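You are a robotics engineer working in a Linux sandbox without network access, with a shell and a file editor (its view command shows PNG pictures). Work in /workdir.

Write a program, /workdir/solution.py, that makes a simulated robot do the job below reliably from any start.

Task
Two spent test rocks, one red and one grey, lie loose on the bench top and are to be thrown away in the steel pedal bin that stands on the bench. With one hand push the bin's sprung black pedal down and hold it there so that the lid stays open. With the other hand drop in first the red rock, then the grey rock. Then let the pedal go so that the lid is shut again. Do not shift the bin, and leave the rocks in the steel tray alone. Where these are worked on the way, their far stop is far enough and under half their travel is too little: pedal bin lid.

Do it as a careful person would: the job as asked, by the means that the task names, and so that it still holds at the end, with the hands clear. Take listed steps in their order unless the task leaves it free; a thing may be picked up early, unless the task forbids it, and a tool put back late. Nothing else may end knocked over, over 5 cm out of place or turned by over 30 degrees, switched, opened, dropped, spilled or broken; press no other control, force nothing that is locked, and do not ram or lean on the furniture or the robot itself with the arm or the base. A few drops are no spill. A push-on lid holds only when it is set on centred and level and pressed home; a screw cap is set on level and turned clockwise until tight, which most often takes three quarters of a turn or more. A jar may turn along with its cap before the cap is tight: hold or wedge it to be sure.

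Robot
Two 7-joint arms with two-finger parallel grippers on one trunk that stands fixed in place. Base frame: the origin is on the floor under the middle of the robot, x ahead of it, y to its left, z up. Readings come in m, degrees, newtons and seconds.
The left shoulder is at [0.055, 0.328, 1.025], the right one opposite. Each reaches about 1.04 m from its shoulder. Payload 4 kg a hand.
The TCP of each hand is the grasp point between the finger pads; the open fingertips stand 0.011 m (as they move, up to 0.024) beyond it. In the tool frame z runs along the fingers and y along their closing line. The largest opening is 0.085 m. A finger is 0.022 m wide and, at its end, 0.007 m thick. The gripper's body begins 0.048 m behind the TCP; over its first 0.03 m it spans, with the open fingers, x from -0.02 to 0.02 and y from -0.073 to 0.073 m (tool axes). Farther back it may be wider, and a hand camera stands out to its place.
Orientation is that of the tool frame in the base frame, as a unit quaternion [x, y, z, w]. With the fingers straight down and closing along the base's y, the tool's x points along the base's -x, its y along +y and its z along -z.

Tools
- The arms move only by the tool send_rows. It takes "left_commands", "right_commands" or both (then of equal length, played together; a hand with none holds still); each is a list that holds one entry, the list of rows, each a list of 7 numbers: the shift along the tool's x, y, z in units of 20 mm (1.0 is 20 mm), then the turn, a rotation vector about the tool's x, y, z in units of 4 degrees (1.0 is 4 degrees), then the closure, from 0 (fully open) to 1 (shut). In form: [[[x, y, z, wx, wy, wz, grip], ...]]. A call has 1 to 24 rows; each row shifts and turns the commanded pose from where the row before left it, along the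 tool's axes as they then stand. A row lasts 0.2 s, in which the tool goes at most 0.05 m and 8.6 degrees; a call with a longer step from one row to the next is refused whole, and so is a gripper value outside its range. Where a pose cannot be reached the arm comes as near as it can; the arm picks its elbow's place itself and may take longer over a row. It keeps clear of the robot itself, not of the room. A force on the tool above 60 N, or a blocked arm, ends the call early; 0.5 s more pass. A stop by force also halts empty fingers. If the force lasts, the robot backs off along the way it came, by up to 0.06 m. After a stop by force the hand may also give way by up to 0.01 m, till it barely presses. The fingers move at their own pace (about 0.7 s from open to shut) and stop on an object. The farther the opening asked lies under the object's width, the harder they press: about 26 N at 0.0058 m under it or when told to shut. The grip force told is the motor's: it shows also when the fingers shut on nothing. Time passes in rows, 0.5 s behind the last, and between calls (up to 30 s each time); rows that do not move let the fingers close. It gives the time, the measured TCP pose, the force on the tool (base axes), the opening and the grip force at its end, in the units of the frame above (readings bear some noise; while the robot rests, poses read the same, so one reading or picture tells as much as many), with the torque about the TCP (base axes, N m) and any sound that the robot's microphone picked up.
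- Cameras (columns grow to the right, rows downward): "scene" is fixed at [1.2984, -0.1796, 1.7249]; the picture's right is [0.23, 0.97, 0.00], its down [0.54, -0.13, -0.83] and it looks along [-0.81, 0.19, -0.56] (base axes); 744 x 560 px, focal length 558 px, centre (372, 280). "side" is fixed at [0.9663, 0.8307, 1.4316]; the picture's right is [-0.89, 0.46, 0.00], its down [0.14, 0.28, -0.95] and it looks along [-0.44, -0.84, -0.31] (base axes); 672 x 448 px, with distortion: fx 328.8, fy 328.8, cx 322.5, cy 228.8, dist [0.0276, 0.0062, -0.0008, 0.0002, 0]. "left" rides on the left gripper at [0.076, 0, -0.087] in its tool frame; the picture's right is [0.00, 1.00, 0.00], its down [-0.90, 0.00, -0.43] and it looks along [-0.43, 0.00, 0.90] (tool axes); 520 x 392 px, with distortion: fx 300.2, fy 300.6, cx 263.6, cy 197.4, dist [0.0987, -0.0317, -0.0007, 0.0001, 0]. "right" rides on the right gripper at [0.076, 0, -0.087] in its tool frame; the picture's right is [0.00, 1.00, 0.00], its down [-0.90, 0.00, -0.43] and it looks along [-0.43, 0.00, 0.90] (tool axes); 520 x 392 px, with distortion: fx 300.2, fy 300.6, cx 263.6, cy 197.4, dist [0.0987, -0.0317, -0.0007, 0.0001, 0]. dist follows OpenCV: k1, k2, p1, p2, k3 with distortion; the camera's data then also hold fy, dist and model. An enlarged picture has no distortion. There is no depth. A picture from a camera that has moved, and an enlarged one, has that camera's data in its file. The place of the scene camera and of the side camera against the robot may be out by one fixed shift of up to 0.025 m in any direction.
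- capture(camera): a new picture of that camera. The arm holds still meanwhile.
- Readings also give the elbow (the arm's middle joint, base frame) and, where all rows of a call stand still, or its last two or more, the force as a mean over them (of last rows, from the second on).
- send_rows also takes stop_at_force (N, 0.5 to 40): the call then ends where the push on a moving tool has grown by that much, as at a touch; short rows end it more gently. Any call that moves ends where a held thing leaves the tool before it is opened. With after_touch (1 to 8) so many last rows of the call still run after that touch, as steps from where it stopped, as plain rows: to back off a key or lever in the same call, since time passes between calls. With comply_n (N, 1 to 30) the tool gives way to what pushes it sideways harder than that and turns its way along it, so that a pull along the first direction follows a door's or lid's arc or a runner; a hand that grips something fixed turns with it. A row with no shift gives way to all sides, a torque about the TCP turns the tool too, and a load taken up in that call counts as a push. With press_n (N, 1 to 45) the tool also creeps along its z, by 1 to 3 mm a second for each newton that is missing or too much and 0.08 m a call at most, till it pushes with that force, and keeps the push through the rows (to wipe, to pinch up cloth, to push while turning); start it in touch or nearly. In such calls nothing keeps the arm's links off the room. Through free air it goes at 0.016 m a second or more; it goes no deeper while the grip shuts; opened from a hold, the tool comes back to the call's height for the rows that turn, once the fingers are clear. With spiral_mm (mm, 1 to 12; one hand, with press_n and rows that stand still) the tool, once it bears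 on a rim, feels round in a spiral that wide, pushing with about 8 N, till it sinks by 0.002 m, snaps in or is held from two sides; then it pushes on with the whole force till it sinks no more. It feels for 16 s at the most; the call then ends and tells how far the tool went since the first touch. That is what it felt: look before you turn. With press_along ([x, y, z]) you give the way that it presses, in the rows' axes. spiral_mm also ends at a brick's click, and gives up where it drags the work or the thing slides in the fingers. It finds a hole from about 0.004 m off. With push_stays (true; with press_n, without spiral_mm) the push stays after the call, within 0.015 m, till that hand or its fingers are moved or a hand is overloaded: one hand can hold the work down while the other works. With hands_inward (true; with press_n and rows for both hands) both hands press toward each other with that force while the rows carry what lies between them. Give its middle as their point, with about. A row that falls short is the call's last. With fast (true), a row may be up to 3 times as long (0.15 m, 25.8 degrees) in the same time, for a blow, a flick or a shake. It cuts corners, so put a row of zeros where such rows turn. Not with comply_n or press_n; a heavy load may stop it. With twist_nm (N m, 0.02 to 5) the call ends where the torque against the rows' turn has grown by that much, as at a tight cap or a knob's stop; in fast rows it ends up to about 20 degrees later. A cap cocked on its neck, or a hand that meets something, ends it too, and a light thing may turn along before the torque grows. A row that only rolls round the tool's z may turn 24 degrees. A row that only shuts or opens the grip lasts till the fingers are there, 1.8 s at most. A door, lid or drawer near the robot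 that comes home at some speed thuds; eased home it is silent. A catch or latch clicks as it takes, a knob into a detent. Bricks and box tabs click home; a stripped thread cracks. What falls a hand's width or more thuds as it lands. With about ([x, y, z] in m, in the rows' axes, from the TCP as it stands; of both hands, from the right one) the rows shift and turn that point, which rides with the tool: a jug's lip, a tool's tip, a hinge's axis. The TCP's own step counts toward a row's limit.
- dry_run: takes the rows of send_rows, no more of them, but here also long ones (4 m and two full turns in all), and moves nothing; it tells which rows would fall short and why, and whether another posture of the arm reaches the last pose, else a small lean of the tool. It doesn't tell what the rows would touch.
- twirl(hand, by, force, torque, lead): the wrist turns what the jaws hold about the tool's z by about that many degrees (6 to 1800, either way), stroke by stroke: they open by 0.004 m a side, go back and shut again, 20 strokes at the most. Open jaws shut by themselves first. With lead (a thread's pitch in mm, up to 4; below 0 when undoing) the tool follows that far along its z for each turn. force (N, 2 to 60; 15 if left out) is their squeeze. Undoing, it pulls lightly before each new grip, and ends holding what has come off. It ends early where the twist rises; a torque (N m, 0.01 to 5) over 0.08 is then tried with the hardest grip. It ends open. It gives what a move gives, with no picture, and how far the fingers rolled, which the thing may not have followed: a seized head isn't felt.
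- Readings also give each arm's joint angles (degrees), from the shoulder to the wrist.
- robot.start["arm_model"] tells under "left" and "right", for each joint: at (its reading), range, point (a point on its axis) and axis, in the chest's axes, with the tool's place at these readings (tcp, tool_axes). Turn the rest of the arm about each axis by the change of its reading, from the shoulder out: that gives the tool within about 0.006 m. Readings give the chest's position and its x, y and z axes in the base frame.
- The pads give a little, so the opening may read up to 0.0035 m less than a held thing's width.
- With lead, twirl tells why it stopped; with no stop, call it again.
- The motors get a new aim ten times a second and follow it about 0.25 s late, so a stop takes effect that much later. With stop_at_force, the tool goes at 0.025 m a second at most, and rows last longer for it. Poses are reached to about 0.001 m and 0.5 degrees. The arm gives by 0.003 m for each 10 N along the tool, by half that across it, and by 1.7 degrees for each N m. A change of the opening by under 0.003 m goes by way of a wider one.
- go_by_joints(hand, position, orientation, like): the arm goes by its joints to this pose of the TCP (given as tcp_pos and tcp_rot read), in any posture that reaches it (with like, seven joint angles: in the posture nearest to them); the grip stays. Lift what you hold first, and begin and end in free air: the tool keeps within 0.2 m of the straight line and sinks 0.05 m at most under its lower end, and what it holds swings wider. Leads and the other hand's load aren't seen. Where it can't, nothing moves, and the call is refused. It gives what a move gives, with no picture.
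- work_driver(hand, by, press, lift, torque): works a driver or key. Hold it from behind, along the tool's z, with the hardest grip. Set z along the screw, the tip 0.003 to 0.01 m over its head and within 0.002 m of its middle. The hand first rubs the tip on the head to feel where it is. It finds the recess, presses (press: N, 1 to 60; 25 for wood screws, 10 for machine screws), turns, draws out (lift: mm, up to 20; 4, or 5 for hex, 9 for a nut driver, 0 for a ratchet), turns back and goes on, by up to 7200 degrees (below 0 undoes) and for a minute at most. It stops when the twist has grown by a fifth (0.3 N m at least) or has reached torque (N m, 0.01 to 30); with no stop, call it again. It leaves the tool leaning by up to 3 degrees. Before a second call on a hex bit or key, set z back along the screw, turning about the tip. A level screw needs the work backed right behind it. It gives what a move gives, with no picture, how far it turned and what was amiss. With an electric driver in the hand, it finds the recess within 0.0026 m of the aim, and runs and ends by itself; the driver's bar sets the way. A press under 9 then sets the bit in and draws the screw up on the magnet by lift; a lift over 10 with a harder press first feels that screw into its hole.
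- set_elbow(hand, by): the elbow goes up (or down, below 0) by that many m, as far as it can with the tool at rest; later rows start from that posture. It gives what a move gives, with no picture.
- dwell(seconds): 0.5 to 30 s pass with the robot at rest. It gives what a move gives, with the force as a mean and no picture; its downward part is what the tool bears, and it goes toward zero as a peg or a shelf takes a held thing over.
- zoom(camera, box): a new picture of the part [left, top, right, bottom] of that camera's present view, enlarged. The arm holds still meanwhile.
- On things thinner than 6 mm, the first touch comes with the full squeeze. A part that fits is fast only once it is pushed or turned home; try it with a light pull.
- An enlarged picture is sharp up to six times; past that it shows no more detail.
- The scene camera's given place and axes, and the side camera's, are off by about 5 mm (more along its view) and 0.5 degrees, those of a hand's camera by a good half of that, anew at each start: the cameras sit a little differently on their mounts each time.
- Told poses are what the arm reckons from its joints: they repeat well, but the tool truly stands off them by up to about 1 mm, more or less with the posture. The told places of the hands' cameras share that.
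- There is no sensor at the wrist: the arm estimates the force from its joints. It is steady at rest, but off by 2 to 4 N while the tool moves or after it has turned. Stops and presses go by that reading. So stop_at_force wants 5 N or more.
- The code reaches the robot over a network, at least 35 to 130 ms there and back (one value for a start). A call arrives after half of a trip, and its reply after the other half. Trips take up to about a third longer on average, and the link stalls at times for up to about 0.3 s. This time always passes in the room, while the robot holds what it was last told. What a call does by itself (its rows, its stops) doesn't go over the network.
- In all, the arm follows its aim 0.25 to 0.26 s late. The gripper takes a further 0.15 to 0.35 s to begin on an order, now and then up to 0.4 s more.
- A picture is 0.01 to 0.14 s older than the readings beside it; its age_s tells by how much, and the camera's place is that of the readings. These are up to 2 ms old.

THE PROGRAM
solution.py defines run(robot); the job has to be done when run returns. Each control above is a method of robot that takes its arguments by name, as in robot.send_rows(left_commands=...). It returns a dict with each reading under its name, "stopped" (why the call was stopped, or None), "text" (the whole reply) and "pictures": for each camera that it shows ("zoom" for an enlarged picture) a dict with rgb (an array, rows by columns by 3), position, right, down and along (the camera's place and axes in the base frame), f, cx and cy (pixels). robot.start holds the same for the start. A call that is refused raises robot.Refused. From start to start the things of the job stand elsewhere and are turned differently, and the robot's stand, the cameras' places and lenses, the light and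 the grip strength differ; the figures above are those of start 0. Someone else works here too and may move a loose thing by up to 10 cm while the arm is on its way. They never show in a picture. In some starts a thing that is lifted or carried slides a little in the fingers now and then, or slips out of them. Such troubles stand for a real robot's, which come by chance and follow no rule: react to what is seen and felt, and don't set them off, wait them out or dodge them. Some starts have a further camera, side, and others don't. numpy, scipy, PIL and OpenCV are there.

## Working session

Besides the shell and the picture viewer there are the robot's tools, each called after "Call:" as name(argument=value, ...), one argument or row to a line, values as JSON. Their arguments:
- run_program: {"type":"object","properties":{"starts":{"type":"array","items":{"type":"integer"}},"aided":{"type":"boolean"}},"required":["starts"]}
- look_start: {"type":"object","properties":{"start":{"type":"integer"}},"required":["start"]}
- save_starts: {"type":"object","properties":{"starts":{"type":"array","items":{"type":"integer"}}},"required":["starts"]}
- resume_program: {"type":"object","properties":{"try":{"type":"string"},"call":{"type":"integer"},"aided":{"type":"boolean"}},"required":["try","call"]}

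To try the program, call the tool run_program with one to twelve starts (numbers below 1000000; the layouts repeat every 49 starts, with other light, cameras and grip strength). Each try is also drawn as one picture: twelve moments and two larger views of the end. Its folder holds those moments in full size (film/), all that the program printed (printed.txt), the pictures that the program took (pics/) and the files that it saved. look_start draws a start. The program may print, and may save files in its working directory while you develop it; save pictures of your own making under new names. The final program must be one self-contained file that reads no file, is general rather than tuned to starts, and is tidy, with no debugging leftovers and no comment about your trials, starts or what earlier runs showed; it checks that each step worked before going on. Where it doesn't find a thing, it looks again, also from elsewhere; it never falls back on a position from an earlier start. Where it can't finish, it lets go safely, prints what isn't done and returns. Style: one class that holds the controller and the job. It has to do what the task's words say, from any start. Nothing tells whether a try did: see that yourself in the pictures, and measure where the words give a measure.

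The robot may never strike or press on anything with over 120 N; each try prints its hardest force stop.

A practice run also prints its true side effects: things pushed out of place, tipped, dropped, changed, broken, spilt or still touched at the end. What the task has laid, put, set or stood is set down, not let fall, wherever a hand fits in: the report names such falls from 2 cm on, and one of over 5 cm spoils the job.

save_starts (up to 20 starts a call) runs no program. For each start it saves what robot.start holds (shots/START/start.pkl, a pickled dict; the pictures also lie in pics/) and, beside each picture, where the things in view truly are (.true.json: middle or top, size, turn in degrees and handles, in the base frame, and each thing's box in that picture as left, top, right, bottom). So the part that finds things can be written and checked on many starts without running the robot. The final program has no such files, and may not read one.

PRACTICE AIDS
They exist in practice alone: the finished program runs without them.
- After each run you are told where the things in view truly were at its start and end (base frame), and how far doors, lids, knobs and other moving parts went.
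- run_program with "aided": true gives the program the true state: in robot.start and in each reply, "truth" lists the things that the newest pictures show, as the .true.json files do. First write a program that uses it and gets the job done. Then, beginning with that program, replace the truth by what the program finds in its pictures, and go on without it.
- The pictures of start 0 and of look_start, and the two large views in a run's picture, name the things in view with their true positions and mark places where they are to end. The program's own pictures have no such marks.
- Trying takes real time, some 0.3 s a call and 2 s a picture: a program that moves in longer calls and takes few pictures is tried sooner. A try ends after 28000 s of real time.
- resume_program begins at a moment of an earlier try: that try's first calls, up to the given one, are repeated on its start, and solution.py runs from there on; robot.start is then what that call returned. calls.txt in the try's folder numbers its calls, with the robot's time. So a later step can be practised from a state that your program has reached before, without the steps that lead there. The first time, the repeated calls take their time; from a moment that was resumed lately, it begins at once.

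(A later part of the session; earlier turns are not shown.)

View /workdir/runs/022_start133/film.png

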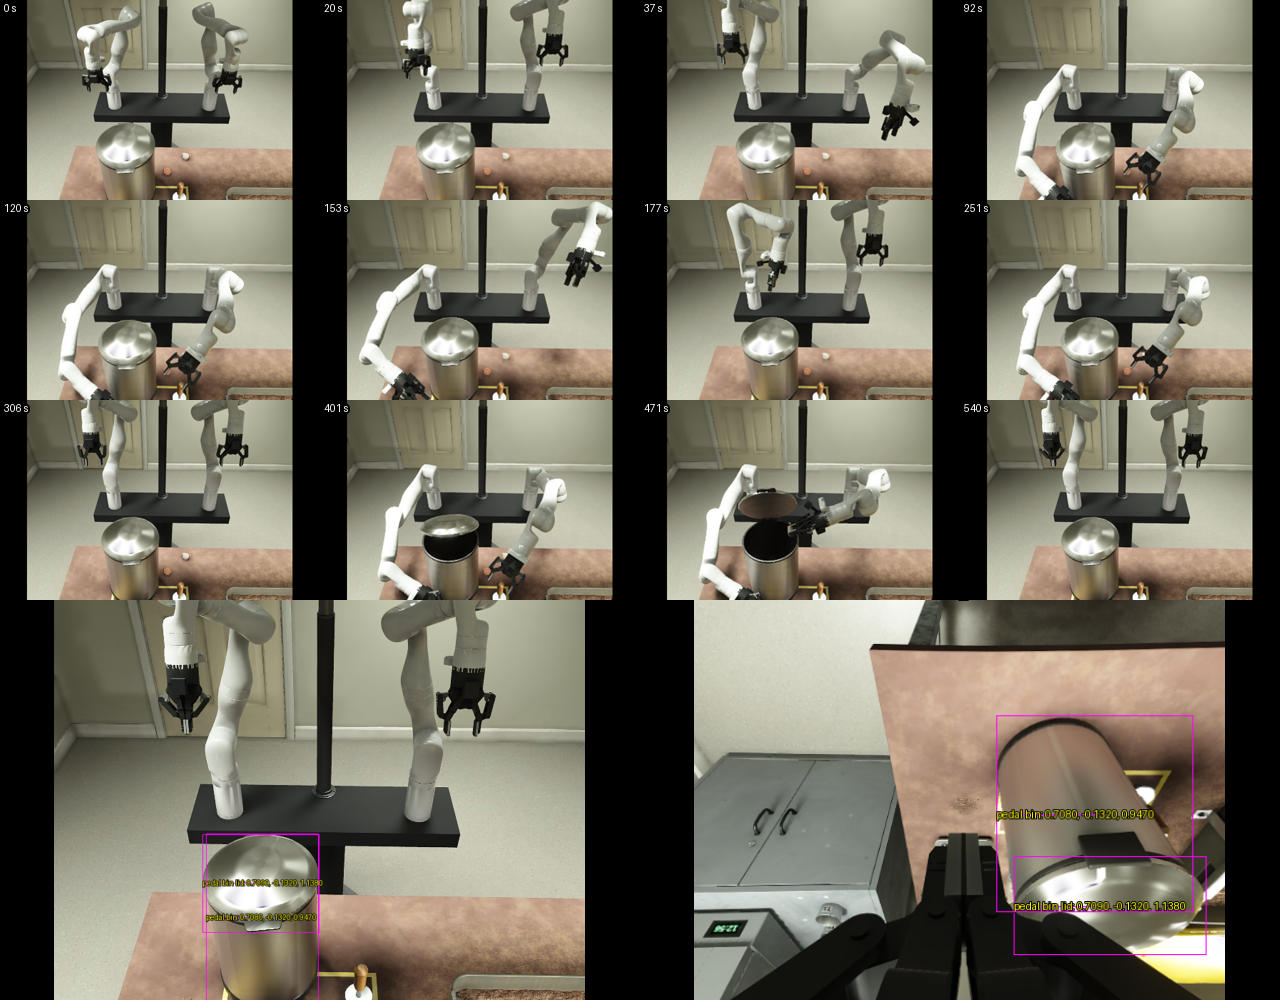

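```bash
cd /workdir && wc -l src/*.py && cat src/00_head.py src/10_pictures.py src/20_arm.py
```

```text
  172 src/00_head.py
  172 src/10_pictures.py
  135 src/20_arm.py
  124 src/30_plan.py
  112 src/35_route.py
   88 src/40_move.py
  256 src/50_see.py
  258 src/90_job.py
 1317 total
"""Throw the red and then the grey test rock into the pedal bin.

The hand cameras find the bin, its pedal, the rocks and whatever else stands on the bench.
A sphere model of the arms then decides which hand treads the pedal and how both get about.
Lengths are in metres and angles in radians, in the base frame unless said otherwise.
"""
import cv2
import numpy as np
from scipy import ndimage
from scipy.spatial.transform import Rotation

HANDS = ("right", "left")
OTHER = {"right": "left", "left": "right"}
ROCKS = ("red", "grey")
UP = np.array([0.0, 0.0, 1.0])

# The bench, and the grid on which the things that stand on it are mapped.
BENCH_Z = 0.775
CLUTTER_HEIGHT = 0.17
CELL = 0.01
MAP_ORIGIN = np.array([0.0, -1.05, BENCH_Z])
MAP_SHAPE = (130, 200, 30)

# The bin in its own frame: x from its axis toward the pedal, z as in the base frame.
BIN_RADIUS = 0.125
WALL_RADIUS = 0.122
MOUTH_RADIUS = 0.108
FOOT_Z = 0.8
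RIM_Z = 1.12
HINGE = np.array([-0.125, 0.0, 1.124])
PEDAL_MIDDLE = 0.156
PEDAL_END = 0.176
PEDAL_HALF_WIDTH = 0.045
PEDAL_Z = 0.819
PEDAL_TRAVEL = 0.0295
PEDAL_FORCE = 14.0
LID_SHUT, LID_OPEN, LID_SWING = (0.0, 0.0), (1.15, 1.21), (0.0, 1.25)

ROCK_Z = 0.790
ROCK_RADIUS = 0.028
WIDTH_TURNS = np.linspace(0, np.pi, 36, endpoint=False)

WIDE_OPEN = 0.085
ROCK_OPENING = 0.072
DROP_OPENING = 0.06
PAD_BALLS = 12
SHOULDER_BALLS = 5

# Joint angles within which the arm keeps the posture it is asked for: leaning forward, elbow up.
EASY_LOW = np.radians([-160, -3, -95, -180, -162, -180, -180])
EASY_HIGH = np.radians([160, 180, 95, 180, 162, 180, 180])

# Room round the arm's model, which is a little fatter than the arm.
GOOD_GAP = 0.015
FAIR_GAP = 0.005
LEAST_GAP = -0.005

# Ways to tread the pedal, best first: the fingers' opening, and how much is shaved off the
# mapped things, which come out too large. Each stroke stops at a touch.
TREADS = ((0.0, 0.0), (0.06, 0.0), (0.06, 0.015))

TOUCH_FORCE = 9.0
BLACK = np.log(40 + 12)

# First looks round the bin: the hand, then the aim's offset from the bin and the slant of the
# line of sight, both as (away from the robot, to its left).
SIGHTS = {"right": (((0.05, -0.2), (0.2, 0.3)), ((-0.2, 0.0), (0.3, 0.3))),
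          "left": (((0.08, 0.22), (0.2, -0.3)), ((-0.1, 0.33), (0.0, -0.6)), ((-0.1, 0.36), (0.3, 0.3)))}

# The robot's camera post and head, as balls (x, y, z, radius).
POST = np.array([(-0.045, 0.0, z, 0.04) for z in np.arange(0.76, 1.5, 0.05)]
                + [(-0.02, y, 1.55, 0.085) for y in (-0.05, 0.05)])


class Stuck(Exception):
    """The job cannot go on; the message says why."""


def unit(v):
    return v / np.maximum(np.linalg.norm(v, axis=-1, keepdims=True), 1e-9)


def heading(angle):
    """Level unit vectors at these angles from the x axis."""
    return np.stack([np.cos(angle), np.sin(angle), np.zeros_like(angle)], -1)


def aim_down(azimuth, tilt, roll):
    """Frames whose z leans from straight down toward azimuth; at no roll their y is level."""
    turns = np.stack([azimuth, np.pi - tilt, roll], -1)
    return Rotation.from_euler("ZYZ", turns).as_matrix()


def into_bin_frame(points, pose):
    offset = points - [pose[0], pose[1], 0.0]
    return offset @ Rotation.from_euler("z", pose[2]).as_matrix()


def from_bin_frame(points, pose):
    return points @ Rotation.from_euler("z", pose[2]).as_matrix().T + [pose[0], pose[1], 0.0]


def width_across(rock, angle):
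    """The rock's width along a level line at this angle from the x axis."""
    return np.interp(angle, WIDTH_TURNS, rock["widths"], period=np.pi)


def box_distance(coordinates, low, high):
    """Signed distance from a box, for points given as one array for each coordinate."""
    beyond = np.stack([np.maximum(a - c, c - b) for c, a, b in zip(coordinates, low, high)])
    return np.sqrt((np.maximum(beyond, 0) ** 2).sum(0)) + np.minimum(beyond.max(0), 0)


def pedal_distance(points, pose):
    """Distance from the pedal's outline as seen from above."""
    x, y, _ = np.moveaxis(into_bin_frame(points, pose), -1, 0)
    return box_distance((x, y), (0.0, -PEDAL_HALF_WIDTH), (PEDAL_END, PEDAL_HALF_WIDTH))


def bin_distance(points, pose, lid, with_pedal):
    """Distance from the bin, with its lid anywhere in the given range of angles."""
    x, y, z = np.moveaxis(into_bin_frame(points, pose), -1, 0)
    inner = -1.0 if lid == LID_SHUT else MOUTH_RADIUS
    parts = [box_distance((np.hypot(x, y), z), (inner, low), (outer, high)) for outer, low, high
             in ((BIN_RADIUS, 0.0, FOOT_Z), (WALL_RADIUS, 0.0, RIM_Z), (BIN_RADIUS, 1.106, RIM_Z))]
    parts.append(box_distance((x, y, z), (-0.14, -0.035, 1.08), (-0.115, 0.035, 1.135)))
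    if with_pedal:
        parts.append(box_distance((x, y, z), (0.12, -0.046, 0.0), (0.177, 0.046, PEDAL_Z)))
    x, z = x - HINGE[0], z - HINGE[2]
    angle = np.clip(np.arctan2(z, x), *lid)
    x, z = (x * np.cos(angle) + z * np.sin(angle) + HINGE[0],
            z * np.cos(angle) - x * np.sin(angle) + HINGE[2])
    radius = np.hypot(x, y)
    parts += [box_distance((radius, z), (-1.0, RIM_Z), (BIN_RADIUS, 1.14)),
              box_distance((radius, z), (-1.0, RIM_Z), (0.095, 1.16)),
              box_distance((x, y, z), (0.11, -0.037, 1.122), (0.149, 0.037, 1.13))]
    return np.min(parts, 0)


def ball_gap(centres, radii, balls):
    """Least gap between each set of balls in centres and the fixed balls."""
    flat = centres.reshape(-1, 3).astype(np.float32)
    fixed = balls.astype(np.float32)
    squares = (flat ** 2).sum(1)[:, None] + (fixed[:, :3] ** 2).sum(1) - 2 * flat @ fixed[:, :3].T
    nearest = (np.sqrt(np.abs(squares)) - fixed[:, 3]).min(1)
    return (nearest.reshape(centres.shape[:2]) - radii).min(1)


def fingertip_reach(opening):
    """How far the fingertips stand beyond the TCP."""
    return np.sqrt(0.056 ** 2 - (opening / 2 - 0.006) ** 2) - 0.0315


def hand_balls(opening):
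    """Balls that cover the hand, in the tool frame; the finger pads come first."""
    tip, half, share = fingertip_reach(opening), opening / 2, opening / WIDE_OPEN
    balls = [(x, side * (half + 0.005), tip - back, 0.0085)
             for side in (-1, 1) for x in (-0.005, 0.005) for back in (0.006, 0.018, 0.030)]
    knuckle = np.array([0.024, -0.027]) + share * np.array([0.040, -0.013])
    crank = np.array([0.052, -0.066]) + share * np.array([0.008, -0.022])
    for side in (-1, 1):
        balls += [(0.0, side * y, z, 0.016) for y, z in np.linspace(knuckle, crank, 3)]
        balls += [(0.0, side * (half + 0.006), tip - 0.047, 0.019),
                  (0.0, side * (half / 2 + 0.01), tip / 2 - 0.06, 0.021),
                  (0.0, side * 0.021, -0.088, 0.028),
                  (-0.044, side * 0.008, -0.095, 0.018),
                  (-0.044, side * 0.008, -0.113, 0.018)]
    balls += [(0.0, 0.0, z, 0.04) for z in (-0.12, -0.147, -0.176, -0.205, -0.235)]
    balls += [(0.056, y, -0.154, 0.025) for y in (-0.028, 0.0, 0.028)]
    balls += [(0.0, 0.0, -0.268, 0.047), (0.082, 0.0, -0.101, 0.023), (0.055, 0.0, -0.116, 0.012)]
    return np.array(balls)


def project(view, points):
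    """Pixel coordinates of points, and whether the camera sees them past the robot."""
    offset = points - view["position"]
    ahead = offset @ view["along"]
    x, y = (offset @ view[axis] / np.maximum(ahead, 1e-3) for axis in ("right", "down"))
    k1, k2, p1, p2, k3 = view["dist"]
    square = np.minimum(x * x + y * y, 2.0)
    stretch = 1 + square * (k1 + square * (k2 + square * k3))
    column = view["cx"] + view["f"] * (x * stretch + 2 * p1 * x * y + p2 * (square + 2 * x * x))
    row = view["cy"] + view["fy"] * (y * stretch + 2 * p2 * x * y + p1 * (square + 2 * y * y))
    height, width = view["rgb"].shape[:2]
    pixels = np.stack([column, row], -1)
    seen = (ahead > 0.02) & (column > 2) & (column < width - 3) & (row > 2) & (row < height - 3)
    return pixels, seen & (np.linalg.norm(offset, axis=-1) < sample(view["robot"], pixels))


def sample(image, pixels):
    """The image's values at an array of pixel coordinates."""
    flat = pixels.reshape(-1, 2).astype(np.float32)
    padded = np.pad(flat, ((0, -len(flat) % 256), (0, 0))).reshape(-1, 256, 2)
    values = cv2.remap(image, padded, None, cv2.INTER_LINEAR, borderMode=cv2.BORDER_REPLICATE)
    values = values.reshape((-1,) + image.shape[2:])[:len(flat)]
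    return values.reshape(pixels.shape[:-1] + image.shape[2:])


def pixel_rays(view, pixels):
    """Unit directions of the rays through these pixels."""
    matrix = np.array([[view["f"], 0, view["cx"]], [0, view["fy"], view["cy"]], [0, 0, 1]])
    plane = cv2.undistortPoints(pixels.reshape(-1, 1, 2).astype(float), matrix, view["dist"])
    plane = plane.reshape(pixels.shape)
    return unit(plane[..., :1] * view["right"] + plane[..., 1:] * view["down"] + view["along"])


def make_view(picture, robot_balls):
    """A picture with its brightness, its tint and, for each pixel, the distance to the robot."""
    view = {"fy": picture["f"], "dist": np.zeros(5), **picture}
    for key in ("position", "right", "down", "along", "dist"):
        view[key] = np.array(view[key], float)
    smooth = cv2.GaussianBlur(picture["rgb"].astype(np.float32), (0, 0), 0.7)
    view["light"] = np.log(smooth.max(2) + 12)
    red, green, blue = np.moveaxis(np.log(smooth + 4), -1, 0)
    paling = (460 - smooth.max(2, keepdims=True)) / 330  # the cameras wash out bright colours
    view["tint"] = np.dstack([red - green, green - blue]) / paling

    height, width = view["light"].shape
    grid = np.stack(np.meshgrid(np.arange(1.5, width, 4), np.arange(1.5, height, 4)), -1)
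    offsets = robot_balls[:, :3] - view["position"]
    squares = (offsets ** 2).sum(1) - robot_balls[:, 3] ** 2
    along = pixel_rays(view, grid) @ offsets.T
    hit = (along > 0) & (along ** 2 > squares) & (squares > 0)
    distance = cv2.erode(np.where(hit, along, 9.0).min(-1).astype(np.float32), np.ones((3, 3)))
    view["robot"] = cv2.resize(distance, (width, height), interpolation=cv2.INTER_NEAREST)
    return view


def landing(eye, points, height):
    """Where the lines of sight from the eye through the points come down to this height."""
    return eye + (points - eye) * (height - eye[2]) / np.minimum(points[..., 2:] - eye[2], -1e-3)


def behind_bin(eye, points, centre, radius=BIN_RADIUS, top=1.145):
    """Whether the bin stands between the eye and each of the points."""
    ray = points - eye
    offset = eye[..., :2] - centre[..., :2]
    length = np.maximum((ray[..., :2] ** 2).sum(-1), 1e-9)
    nearest = -(ray[..., :2] * offset).sum(-1) / length
    square = nearest ** 2 - ((offset ** 2).sum(-1) - radius ** 2) / length
    half = np.sqrt(np.maximum(square, 0))
    leaves = np.minimum(nearest + half, 1)
    return (square > 0) & (nearest - half < 1) & (leaves > 0) & (eye[..., 2] + leaves * ray[..., 2] < top)


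def black_band_score(view, centres, band):
    """How well a black band round a bin at each of the centres shows in the view.

    band holds (radius, height) on the band itself, then on its brighter sides.
    """
    toward = view["position"][:2] - centres
    middle = np.arctan2(toward[..., 1], toward[..., 0])
    half = np.arccos(np.minimum(BIN_RADIUS / np.linalg.norm(toward, axis=-1), 1))
    foot = np.concatenate([centres, np.zeros_like(middle)[..., None]], -1)
    shares = np.linspace(-0.92, 0.92, 15)
    total = 0
    for share in shares:
        outward = heading(middle + share * half)
        spots = [project(view, foot + radius * outward + height * UP) for radius, height in band]
        dark, *sides = (sample(view["light"], pixels) for pixels, _ in spots)
        seen = np.all([seen for _, seen in spots], 0)
        total = total + seen * (np.clip(np.min(sides, 0) - dark, 0, 0.45) - 0.05) / 0.4
    return total / len(shares)


def pedal_score(view, poses, margin):
    """How well the colourless pedal of a bin at each pose shows against the red-brown bench.

    Gives the mean match along its three free edges, and the share of them that is in sight.
    """
    edge = [(PEDAL_END, y, 1, 0) for y in np.linspace(-0.034, 0.034, 8)]
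    edge += [(x, side * PEDAL_HALF_WIDTH, 0, side) for side in (-1, 1) for x in np.linspace(0.136, 0.168, 5)]
    x, y, out, aside = np.array(edge).T[..., None]
    ahead, left = heading(poses[:, None, 2]), heading(poses[:, None, 2] + np.pi / 2)
    points = poses[:, None] * [1, 1, 0] + x * ahead + y * left
    normals = out * ahead + aside * left
    points[..., 2] = PEDAL_Z - 0.01 * (((view["position"] - points) * normals).sum(-1) > 0)
    (inner, seen), (outer, also_seen) = (project(view, points + side * margin * normals) for side in (-1, 1))
    seen &= also_seen & ~behind_bin(view["position"], points, poses[:, None], top=RIM_Z)
    redder, brighter = (sample(image, outer) - sample(image, inner)
                        for image in (view["tint"][..., 0], view["light"]))
    contrast = redder + np.minimum(0.25 * np.abs(brighter), 0.13)
    return (seen * (np.clip(contrast, 0, 0.22) - 0.06) / 0.16).mean(1), seen.mean(1)


def bin_score(view, poses, margin):
    """How well the edges of the foot, the rim and the pedal fit a bin at each pose."""
    edges = (((BIN_RADIUS, BENCH_Z + margin), (BIN_RADIUS + margin, BENCH_Z)),
             ((BIN_RADIUS, 0.8 - margin), (0.122, 0.8 + 1.5 * margin)),
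             ((BIN_RADIUS, 1.108 + margin), (0.122, 1.108 - 1.5 * margin)))
    return (sum(black_band_score(view, poses[:, :2], edge) for edge in edges)
            + 3 * pedal_score(view, poses, margin)[0])


def bench_tint(views, centre):
    """The tint of the bench top round the bin, as one camera's views show it."""
    ring = np.vstack([radius * heading(np.linspace(0, 2 * np.pi, 150)) for radius in (0.16, 0.2, 0.24, 0.28)])
    points = ring + [centre[0], centre[1], BENCH_Z]
    tints = []
    for view in views:
        pixels, seen = project(view, points)
        tints.append(sample(view["tint"], pixels)[seen & ~behind_bin(view["position"], points, centre, 0.135)])
    tints = np.vstack(tints)
    return np.median(tints[tints[:, 0] > np.percentile(tints[:, 0], 30)], 0)


def label_pixels(view, tint):
    """Mark in the view what looks like the smooth bench top or its yellow tape, and what is grey."""
    view["off_tint"] = view["tint"] - tint
    redder, yellower = np.moveaxis(cv2.GaussianBlur(view["off_tint"], (0, 0), 1.0), -1, 0)
    grain = cv2.GaussianBlur(np.abs(view["light"] - cv2.medianBlur(view["light"], 5)), (0, 0), 3)
    rough = (grain > 0.024) & (cv2.blur(view["light"], (5, 5)) > 4.0)
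    rough = cv2.morphologyEx(rough.astype(np.uint8), cv2.MORPH_OPEN, np.ones((17, 17))) > 0
    top = (redder > -0.1) & (redder < 0.085) & (yellower > -0.16) & (yellower < 0.2)
    tape = (yellower > 0.15) & (redder < -0.02) & (redder > -0.22)
    view["bench"] = cv2.medianBlur(((top | tape) & ~rough).astype(np.float32), 5)
    view["grey"] = (redder < -0.12).astype(np.float32)


def level_grid(low, high, step, height):
    axes = [np.arange(a, b - step / 2, step) for a, b in zip(low, high)]
    return np.stack(np.meshgrid(*axes, [height], indexing="ij"), -1)[:, :, 0]


def ring_mean(image, inner, outer):
    """The image's mean over a ring about each pixel; the radii are in pixels."""
    reach = int(outer)
    radius = np.hypot(*np.mgrid[-reach:reach + 1, -reach:reach + 1])
    kernel = ((radius >= inner) & (radius <= outer)).astype(np.float32)
    return cv2.filter2D(image.astype(np.float32), -1, kernel / kernel.sum(), borderType=cv2.BORDER_CONSTANT)


def rock_likeness(view, pixels, valid, step):
    """How much each point of a level grid differs from the bench around it as each rock does."""
    colour = np.dstack([sample(view["off_tint"], pixels), sample(view["light"], pixels)])
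    bench = sample(view["bench"], pixels)
    plain = (bench * valid * (colour[..., 1] < 0.15)).astype(np.float32)[..., None]
    around, weight = (cv2.GaussianBlur(image, (0, 0), 0.028 / step) for image in (colour * plain, plain))
    redder, yellower, brighter = np.moveaxis(colour - around / (weight[..., None] + 1e-3), -1, 0)
    glow = redder + 0.15 * np.clip(brighter, 0, 0.25)
    heart = ndimage.distance_transform_edt(bench < 0.5) > 0.031 / step
    small = ndimage.distance_transform_edt(~heart) > 0.031 / step if heart.any() else True
    return {"red": valid * np.clip((glow - 0.04) / 0.06, 0, 1) * np.clip((0.3 - yellower) / 0.08, 0, 1),
            "grey": valid * small * np.clip((-redder - 0.06) / 0.08, 0, 1) * np.clip((0.12 - yellower) / 0.08, 0, 1)}

class RockDisposal:
    """The controller of both arms, and the job that it does."""

    def __init__(self, robot):
        self.robot = robot
        self.state = robot.start
        self.random = np.random.default_rng(1)
        self.chain = {hand: self.read_chain(hand) for hand in HANDS}
        self.opening = {hand: WIDE_OPEN for hand in HANDS}
        self.views = []
        self.bin = None
        self.rocks = {}
        self.clutter = None
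        self.inland = None
        self.floor = None
        self.tint = {}
        self.lookout = {}
        self.to_do = ROCKS
        self.treader, self.picker = HANDS
        self.pickup = None
        self.heard_fall = False
        self.carrier = None
        self.treading = None
        self.last_place = {}

    # ---------------------------------------------------------------- the arms' model

    def read_chain(self, hand):
        start = self.robot.start
        model = start["arm_model"][hand]
        axes, origin = np.array(start["chest axes"]), np.array(start["chest position"])
        spins = unit(np.array(model["axis"]) @ axes)
        return {"at": np.radians(model["at"]),
                "range": np.clip(np.radians(model["range"]), EASY_LOW[:, None], EASY_HIGH[:, None]),
                "point": np.array(model["point"]) @ axes + origin, "axis": spins,
                "cross": [np.cross(np.eye(3), spin) for spin in spins],
                "tcp": np.array(model["tcp"]) @ axes + origin,
                "tool": Rotation.from_matrix((np.array(model["tool_axes"]) @ axes).T).as_matrix()}

    def joints(self, hand):
        return np.radians(self.state[hand + "_joint angles"])

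    def pose(self, hand):
        return (np.array(self.state[hand + "_tcp_pos"]),
                Rotation.from_quat(self.state[hand + "_tcp_rot"]).as_matrix())

    def forward(self, hand, postures):
        """The tool's place and frame, and each joint's point and axis, for many postures."""
        chain = self.chain[hand]
        turn, shift = np.tile(np.eye(3), (len(postures), 1, 1)), np.zeros((len(postures), 3))
        points, axes = [], []
        for angle, point, axis, cross in zip((postures - chain["at"]).T[..., None, None],
                                             chain["point"], chain["axis"], chain["cross"]):
            points.append(turn @ point + shift)
            axes.append(turn @ axis)
            turn = turn @ (np.eye(3) + np.sin(angle) * cross + (1 - np.cos(angle)) * (cross @ cross))
            shift = points[-1] - turn @ point
        return turn @ chain["tcp"] + shift, turn @ chain["tool"], np.stack(points, 1), np.stack(axes, 1)

    def inverse(self, hand, places, frames, postures, steps):
        """Postures near the given ones that reach the poses, and by how much each misses."""
        low, high = self.chain[hand]["range"].T
        for _ in range(steps):
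            place, frame, points, axes = self.forward(hand, postures)
            rest = frames @ frame.transpose(0, 2, 1)
            sine = (rest[:, [2, 0, 1], [1, 2, 0]] - rest[:, [1, 2, 0], [2, 0, 1]]) / 2
            angle = np.arctan2(np.linalg.norm(sine, axis=1), (np.einsum("nii->n", rest) - 1) / 2)
            error = np.hstack([places - place, 0.3 * angle[:, None] * unit(sine)])
            jacobian = np.concatenate([np.cross(axes, place[:, None] - points), 0.3 * axes], 2)
            normal = jacobian.transpose(0, 2, 1) @ jacobian + 3e-4 * np.eye(6)
            step = (jacobian @ np.linalg.solve(normal, error[..., None]))[..., 0]
            step /= np.maximum(1, np.abs(step).max(1, keepdims=True) / 0.6)
            postures = np.clip(postures + step, low + 0.03, high - 0.03)
        return postures, np.linalg.norm(error, axis=1)

    def arm_balls(self, hand, postures, opening):
        """Centres and radii of the balls that cover the arm: the hand first, the shoulder last."""
        place, frame, points, axes = self.forward(hand, postures)
        tool = hand_balls(opening)
        base, shoulder, elbow, wrist = (points[:, joint] for joint in (0, 1, 3, 5))
        links = [(wrist + side * 0.022 * axes[:, 5], 0.045) for side in (-1, 1)]
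        links += [(wrist + share * (elbow - wrist), radius) for share, radius
                  in ((0.16, 0.047), (0.32, 0.046), (0.48, 0.05), (0.64, 0.056), (0.82, 0.062))]
        links += [(elbow + side * 0.028 * axes[:, 3], 0.064) for side in (-1, 1)]
        links += [(elbow + share * (shoulder - elbow), 0.06) for share in (0.17, 0.33, 0.5, 0.67, 0.83)]
        links += [(shoulder + side * 0.032 * axes[:, 1], 0.056) for side in (-1, 1)]
        links += [(base + height * UP, 0.052) for height in (0.04, -0.02, -0.08)]
        centres = np.concatenate([tool[:, :3] @ frame.transpose(0, 2, 1) + place[:, None],
                                  np.stack([centre for centre, _ in links], 1)], 1)
        return centres, np.r_[tool[:, 3], [radius for _, radius in links]]

    def standing_arm(self, hand, postures=None, opening=None):
        """The arm as fixed balls: where it is now, or in all of the given postures."""
        postures = self.joints(hand)[None] if postures is None else np.atleast_2d(postures)
        opening = self.state[hand + "_gripper_width"] if opening is None else opening
        centres, radii = self.arm_balls(hand, postures, np.clip(opening, 0, WIDE_OPEN))
        return np.c_[centres.reshape(-1, 3), np.tile(radii, len(postures))]

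    def world(self, hand, **changes):
        """What this hand has to keep clear of, as things stand now but for the changes."""
        world = {"arm": self.standing_arm(OTHER[hand]),
                 "lid": LID_OPEN if self.treading else LID_SHUT,
                 "rocks": list(self.rocks.values()), "opening": self.opening[hand],
                 "loaded": self.carrier == hand, "touching": None, "shaved": 0.0}
        return {**world, **changes}

    def gap(self, hand, postures, world):
        """The least room between the arm and anything else, for many postures."""
        centres, radii = self.arm_balls(hand, postures, world["opening"])
        trunk, trunk_radii = centres[:, -8:], radii[-8:]
        centres, radii = centres[:, :-SHOULDER_BALLS], radii[:-SHOULDER_BALLS]
        own = np.linalg.norm(centres[:, :-14:3, None] - trunk[:, None], axis=-1) - trunk_radii
        gaps = [(own.min(2) - radii[:-14:3]).min(1) - 0.025,
                ball_gap(centres, radii, np.vstack([POST, world["arm"]])) - 0.02]
        height = centres[..., 2] - radii - BENCH_Z
        gaps.append(2 * height[:, PAD_BALLS:].min(1) - 0.012 if world["touching"] else height.min(1))
        if world["loaded"]:
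            centres = np.concatenate([centres, centres[:, :PAD_BALLS].mean(1, keepdims=True)], 1)
            radii = np.r_[radii, ROCK_RADIUS + 0.003]
        apart = bin_distance(centres, self.bin, world["lid"], world["touching"] != "pedal") - radii
        gaps += [apart.min(1) + 0.3 * np.minimum(apart + 0.005, 0).sum(1),
                 (self.clutter_distance(centres) - radii).min(1) + world["shaved"]]
        if world["rocks"]:
            rocks = np.array([(*rock["place"], ROCK_RADIUS) for rock in world["rocks"]])
            gaps.append(ball_gap(centres, radii, rocks))
        return np.min(gaps, 0)

    def clutter_distance(self, points):
        if self.clutter is None:
            return points[..., 2] - BENCH_Z - CLUTTER_HEIGHT
        cells = np.moveaxis((points - MAP_ORIGIN) / CELL, -1, 0)
        above = np.maximum(cells[2] - MAP_SHAPE[2] + 1, 0) * CELL
        return ndimage.map_coordinates(self.clutter, cells, order=1, mode="nearest") + above
```

```bash
cd /workdir && cat src/30_plan.py src/35_route.py
```

```text
    # ---------------------------------------------------------------- choosing poses

    def search(self, hand, world, bounds, describe, effort=1):
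        """Evolve a straight stroke of the tool that the arm can make with room to spare.

        describe maps rows of parameters within the bounds to the stroke's points, the tool's
        frame and a cost. The stroke's first point is the one to be reached through free air.
        """
        low, high = np.array(bounds, float).T
        limits = self.chain[hand]["range"]
        near = self.joints(hand)
        count, kept, brood = 900 * effort, 24 * effort, 8
        genes = self.random.uniform(low, high, (count, len(low)))
        seeds = near + self.random.normal(size=(count, 7)) * self.random.uniform(0, 1.8, (count, 1))
        seeds = np.clip(seeds, *limits.T)
        best = None
        for spread in np.geomspace(0.2, 0.012, 11):
            points, frames, cost = describe(genes)
            posture, miss = self.inverse(hand, points[0], frames, seeds, 22 if best is None else 9)
            stroke = [posture]
            for point in points[1:]:
                posture, missed = self.inverse(hand, point, frames, posture, 5)
                stroke.append(posture)
                miss = np.maximum(miss, missed)
            stroke = np.stack(stroke, 1)
            gap = np.full(len(genes), -0.2)
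            close = np.flatnonzero(miss < 0.06)
            if len(close):
                gaps = self.gap(hand, stroke[close].reshape(-1, 7), world).reshape(len(close), -1)
                gap[close] = np.minimum(gaps.min(1), 0.75 * gaps[:, 0] + 1.6 * LEAST_GAP)
            slack = np.minimum(stroke - limits[:, 0], limits[:, 1] - stroke).min(1)
            cost = (cost + 0.04 * np.exp(-np.maximum(gap, 0) / 0.018) + 2 * np.maximum(-gap, 0)
                    + 4 * miss + 0.05 * (miss > 0.001)
                    + 0.25 * (np.maximum(0.25 - slack, 0) ** 2).sum(1)
                    + 0.03 * np.maximum(0.5 - stroke[:, :, 3].min(1), 0)
                    + 0.01 * np.maximum(np.abs(stroke[:, -1] - stroke[:, 0]).max(1) - 0.4, 0)
                    + 0.0015 * np.linalg.norm(stroke[:, 0] - near, axis=1))
            tried = (cost, genes, stroke, np.where(miss > 0.001, -1.0, gap))
            best = tried if best is None else [np.concatenate(pair) for pair in zip(best, tried)]
            order = np.argsort(best[0])[:kept]
            best = [column[order] for column in best]
            size = spread * self.random.uniform(0.2, 1.5, (kept * brood, 1))
            genes = np.repeat(best[1], brood, 0)
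            genes = np.clip(genes + size * (high - low) * self.random.normal(size=genes.shape) / 2, low, high)
            seeds = np.repeat(best[2][:, 0], brood, 0)
            seeds = np.clip(seeds + 3 * size * self.random.normal(size=seeds.shape), *limits.T)
        points, _, _ = describe(best[1][:1])
        return {"cost": best[0][0], "genes": best[1][0], "postures": best[2][0], "gap": best[3][0],
                "points": [point[0] for point in points], "world": world, "bin": self.bin}

    def plan_tread(self, hand, opening, effort=1, **changes):
        """A stroke that brings the lowest fingertip over the pedal and takes it down."""
        tips = np.array([(x, side * (opening / 2 + 0.007), fingertip_reach(opening))
                         for x in (-0.011, 0.011) for side in (-1, 1)])

        def describe(genes):
            out, across, azimuth, tilt, roll = genes.T
            frames = aim_down(azimuth + self.bin[2] + np.pi, tilt, roll)
            corners = tips @ frames.transpose(0, 2, 1)
            lowest = corners[..., 2].min(1)
            weights = np.exp((lowest[:, None] - corners[..., 2]) / 0.002)
            contact = (corners * weights[..., None]).sum(1) / weights.sum(1, keepdims=True)
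            contact[:, 2] = lowest
            spot = from_bin_frame(np.c_[out, across, np.full(len(out), PEDAL_Z)], self.bin)
            touch = spot - contact
            over = touch + 0.025 * UP
            cost = (0.005 * ((out - PEDAL_MIDDLE) / 0.011) ** 2 + 0.005 * (across / 0.034) ** 2
                    + 0.012 * np.maximum(tilt - 0.7, 0)
                    + (opening > 0) * (0.01 + 0.2 * np.maximum(0.3 - np.abs(frames[:, 2, 1]), 0)))
            return [over + 0.02 * UP - 0.07 * frames[..., 2], over, touch - PEDAL_TRAVEL * UP], frames, cost

        world = self.world(hand, lid=LID_SWING, opening=opening, touching="pedal", **changes)
        bounds = [(0.148, 0.171), (-0.041, 0.041), (-2.5, 2.5), (0.1, 1.4), (-4.0, 4.0)]
        return self.search(hand, world, bounds, describe, effort)

    def plan_pick(self, hand, rock, effort=1, **changes):
        """A stroke that takes the open fingers down round the rock, across a narrow part of it."""
        def describe(genes):
            closing, lean, roll = genes.T
            frames = aim_down(closing - np.pi / 2, lean, 0 * lean) @ Rotation.from_rotvec(
                roll[:, None] * [1.0, 0.0, 0.0]).as_matrix()
            along = frames[..., 2]
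            overhang = 0.011 * np.abs(frames[:, 2, 0]) + 0.027 * np.abs(frames[:, 2, 1])
            beyond = np.minimum((ROCK_Z - BENCH_Z - 0.001 - overhang) / -along[:, 2], 0.012)
            grasp = rock["place"] + (beyond[:, None] - fingertip_reach(0.04)) * along
            cost = (1.5 * (width_across(rock, closing) - rock["widths"].min())
                    + 0.02 * lean ** 2 + 0.008 * np.maximum(lean, 0) + 0.5 * roll ** 2)
            return [grasp - 0.11 * along, grasp - 0.05 * along, grasp], frames, cost

        world = self.world(hand, opening=ROCK_OPENING, loaded=False, touching="rock", **changes)
        world["rocks"] = [other for other in world["rocks"] if other is not rock]
        return self.search(hand, world, [(-4.0, 4.0), (-0.95, 0.95), (-0.12, 0.12)], describe, effort)

    def plan_drop(self, hand, effort=1, **changes):
        """A stroke that takes the held rock into the open bin's mouth."""
        def describe(genes):
            x, y, depth, azimuth, tilt, roll, steep, swerve = genes.T
            frames = aim_down(azimuth, tilt, roll)
            inside = np.c_[self.bin[0] + x, self.bin[1] + y, RIM_Z - depth] - 0.012 * frames[..., 2]
            back = unit(steep[:, None] * UP + swerve[:, None] * heading(azimuth + np.pi / 2) - frames[..., 2])
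            cost = (0.15 * (0.05 - depth) + 0.004 * tilt + 0.2 * np.maximum(np.abs(frames[:, 2, 1]) - 0.4, 0)
                    + np.interp(np.hypot(x, y), (0.045, 0.078, 0.12), (0.0, 0.008, 0.12)))
            length = np.clip((depth + 0.06) / np.maximum(back[:, 2], 0.01), 0.06, 0.12)[:, None]
            return [inside + share * length * back for share in (1, 0.75, 0.5, 0.25, 0)], frames, cost

        world = self.world(hand, lid=LID_OPEN, opening=DROP_OPENING, loaded=True, **changes)
        bounds = [(-0.08, 0.08), (-0.08, 0.08), (-0.07, 0.05), (-3.2, 3.2), (0.0, 1.9), (-4.0, 4.0),
                  (0.0, 1.0), (-0.7, 0.7)]
        return self.search(hand, world, bounds, describe, effort)

    def plan_aside(self, hand, **changes):
        """A roomy pose near the present one; a held rock stays low over the bench."""
        here = self.pose(hand)[0]

        def describe(genes):
            places, (azimuth, tilt, roll) = here + genes[:, :3], genes[:, 3:].T
            cost = 0.015 * np.linalg.norm(genes[:, :3], axis=1) + 0.004 * tilt
            if self.carrier == hand:
                cost += 0.3 * np.maximum(0.12 - self.edge_distance(places), 0) + 0.03 * places[:, 2]
            return [places], aim_down(azimuth, tilt, roll), cost

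        bounds = [(-0.3, 0.3), (-0.4, 0.4), (-0.2, 0.3), (-3.2, 3.2), (0.0, 1.0), (-4.0, 4.0)]
        return self.search(hand, self.world(hand, **changes), bounds, describe)

    def plan_look(self, hand, target, direction, distance):
        """A pose from which the hand's camera sees the target, along direction if it can."""
        place, frame = (self.robot.start[hand + key] for key in ("_tcp_pos", "_tcp_rot"))
        frame, camera = Rotation.from_quat(frame).as_matrix(), self.robot.start["pictures"][hand]
        mount = (np.array(camera["position"]) - place) @ frame
        tool_in_camera = np.array([camera[axis] for axis in ("right", "down", "along")]) @ frame

        def describe(genes):
            azimuth, tilt, roll, reach, pitch, yaw = genes.T
            sight = aim_down(azimuth, tilt, roll)
            swing = Rotation.from_rotvec(np.c_[pitch, yaw, 0 * yaw]).as_matrix()
            frames = sight @ swing @ tool_in_camera
            eyes = target - reach[:, None] * sight[..., 2]
            cost = (0.12 * (1 - sight[..., 2] @ unit(direction)) + 0.6 * (reach - distance) ** 2
                    + 0.05 * (pitch ** 2 + yaw ** 2)
                    + sum(0.03 * behind_bin(eyes, target, self.bin, radius) for radius in (0.125, 0.14)))
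            return [eyes - frames @ mount], frames, cost

        bounds = [(-3.2, 3.2), (0, 1.1), (-4, 4), (0.7 * distance, 1.4 * distance), (-0.3, 0.1), (-0.2, 0.2)]
        return self.search(hand, self.world(hand), bounds, describe)

    # ---------------------------------------------------------------- finding ways

    @staticmethod
    def between(start, end):
        """Postures on the straight way between two, so close that no ball jumps 15 mm."""
        length = np.abs(end - start) @ [1.0, 1.0, 0.6, 0.6, 0.35, 0.35, 0.1]
        return np.linspace(start, end, int(length / 0.015) + 2)

    def route(self, hand, start, goal, world):
        """Postures that lead from start to goal with as much room as can be had, or None.

        Where it can, a held rock stays over the bench and goes no higher than it has to.
        """
        ends = np.array([start, goal])
        end_gaps = self.gap(hand, ends, world) - 0.003
        end_places = self.forward(hand, ends)[0]
        margin, ceiling = min(0.06, *(self.edge_distance(end_places) - 0.005)), end_places[:, 2].max() + 0.05
        for wish, over_bench, tries in ((0.05, True, 150), (0.03, True, 300), (0.015, True, 400),
                                        (0.015, False, 600), (0.004, False, 900)):
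            def free(postures):
                away = np.linalg.norm(postures[:, None] - ends, axis=2)
                good = self.gap(hand, postures, world) >= np.minimum(wish, (end_gaps + wish * away).min(1))
                if over_bench and world["loaded"]:
                    places = self.forward(hand, postures)[0]
                    good &= (self.edge_distance(places) >= margin) & (places[:, 2] < ceiling)
                return good

            path = self.connect(hand, start, goal, free, tries)
            if path is not None:
                return self.shorten(path, free)
        return None

    def connect(self, hand, start, goal, free, tries):
        """Grow a tree of free postures from each end until the two meet."""
        if free(self.between(start, goal)).all():
            return [start, goal]
        low, high = self.chain[hand]["range"].T

        def grow(tree, aim):
            nodes, parents = tree
            parent = np.linalg.norm(np.array(nodes) - aim, axis=1).argmin()
            way = self.between(nodes[parent], aim)
            for first in range(1, len(way), 40):
                good = free(way[first:first + 40])
                count = len(good) if good.all() else good.argmin()
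                if count:
                    nodes.append(way[first + count - 1])
                    parents.append(parent)
                    parent = len(nodes) - 1
                if not good.all():
                    return parent, False
            return parent, True

        def branch(tree, node):
            return [] if node is None else branch(tree, tree[1][node]) + [tree[0][node]]

        trees = [([start], [None]), ([goal], [None])]
        for turn in range(tries):
            side = turn % 2
            nodes = trees[side][0]
            around = nodes[self.random.integers(len(nodes))] if turn % 4 < 2 else self.random.uniform() * (
                goal - start) + start
            aim = around + self.random.normal(size=7) * self.random.uniform(0.05, 0.5 + turn / tries)
            tips = [0, 0]
            tips[side], _ = grow(trees[side], np.clip(aim, low + 0.1, high - 0.1))
            tips[1 - side], met = grow(trees[1 - side], nodes[tips[side]])
            if met:
                return branch(trees[0], tips[0]) + branch(trees[1], tips[1])[-2::-1]
        return None

    def shorten(self, path, free):
        """Cut the corners of a path, and leave out the postures that it can do without."""
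        for _ in range(60 if len(path) > 2 else 0):
            first, last = np.sort(self.random.choice(len(path) - 1, 2, replace=False))
            cut = [path[i] + self.random.uniform() * (path[i + 1] - path[i]) for i in (first, last)]
            if free(self.between(*cut)).all():
                path = path[:first + 1] + cut + path[last + 1:]
        kept, here = [path[0]], 0
        while here < len(path) - 1:
            here = next(there for there in range(len(path) - 1, here, -1)
                        if there == here + 1 or free(self.between(path[here], path[there])).all())
            kept.append(path[here])
        return kept

    def edge_distance(self, points):
        """How far inside the bench top's outline the points lie."""
        if self.inland is None:
            return np.zeros(points.shape[:-1])
        cells = np.moveaxis((points - MAP_ORIGIN)[..., :2] / CELL, -1, 0)
        return ndimage.map_coordinates(self.inland, cells, order=1, mode="nearest")
```

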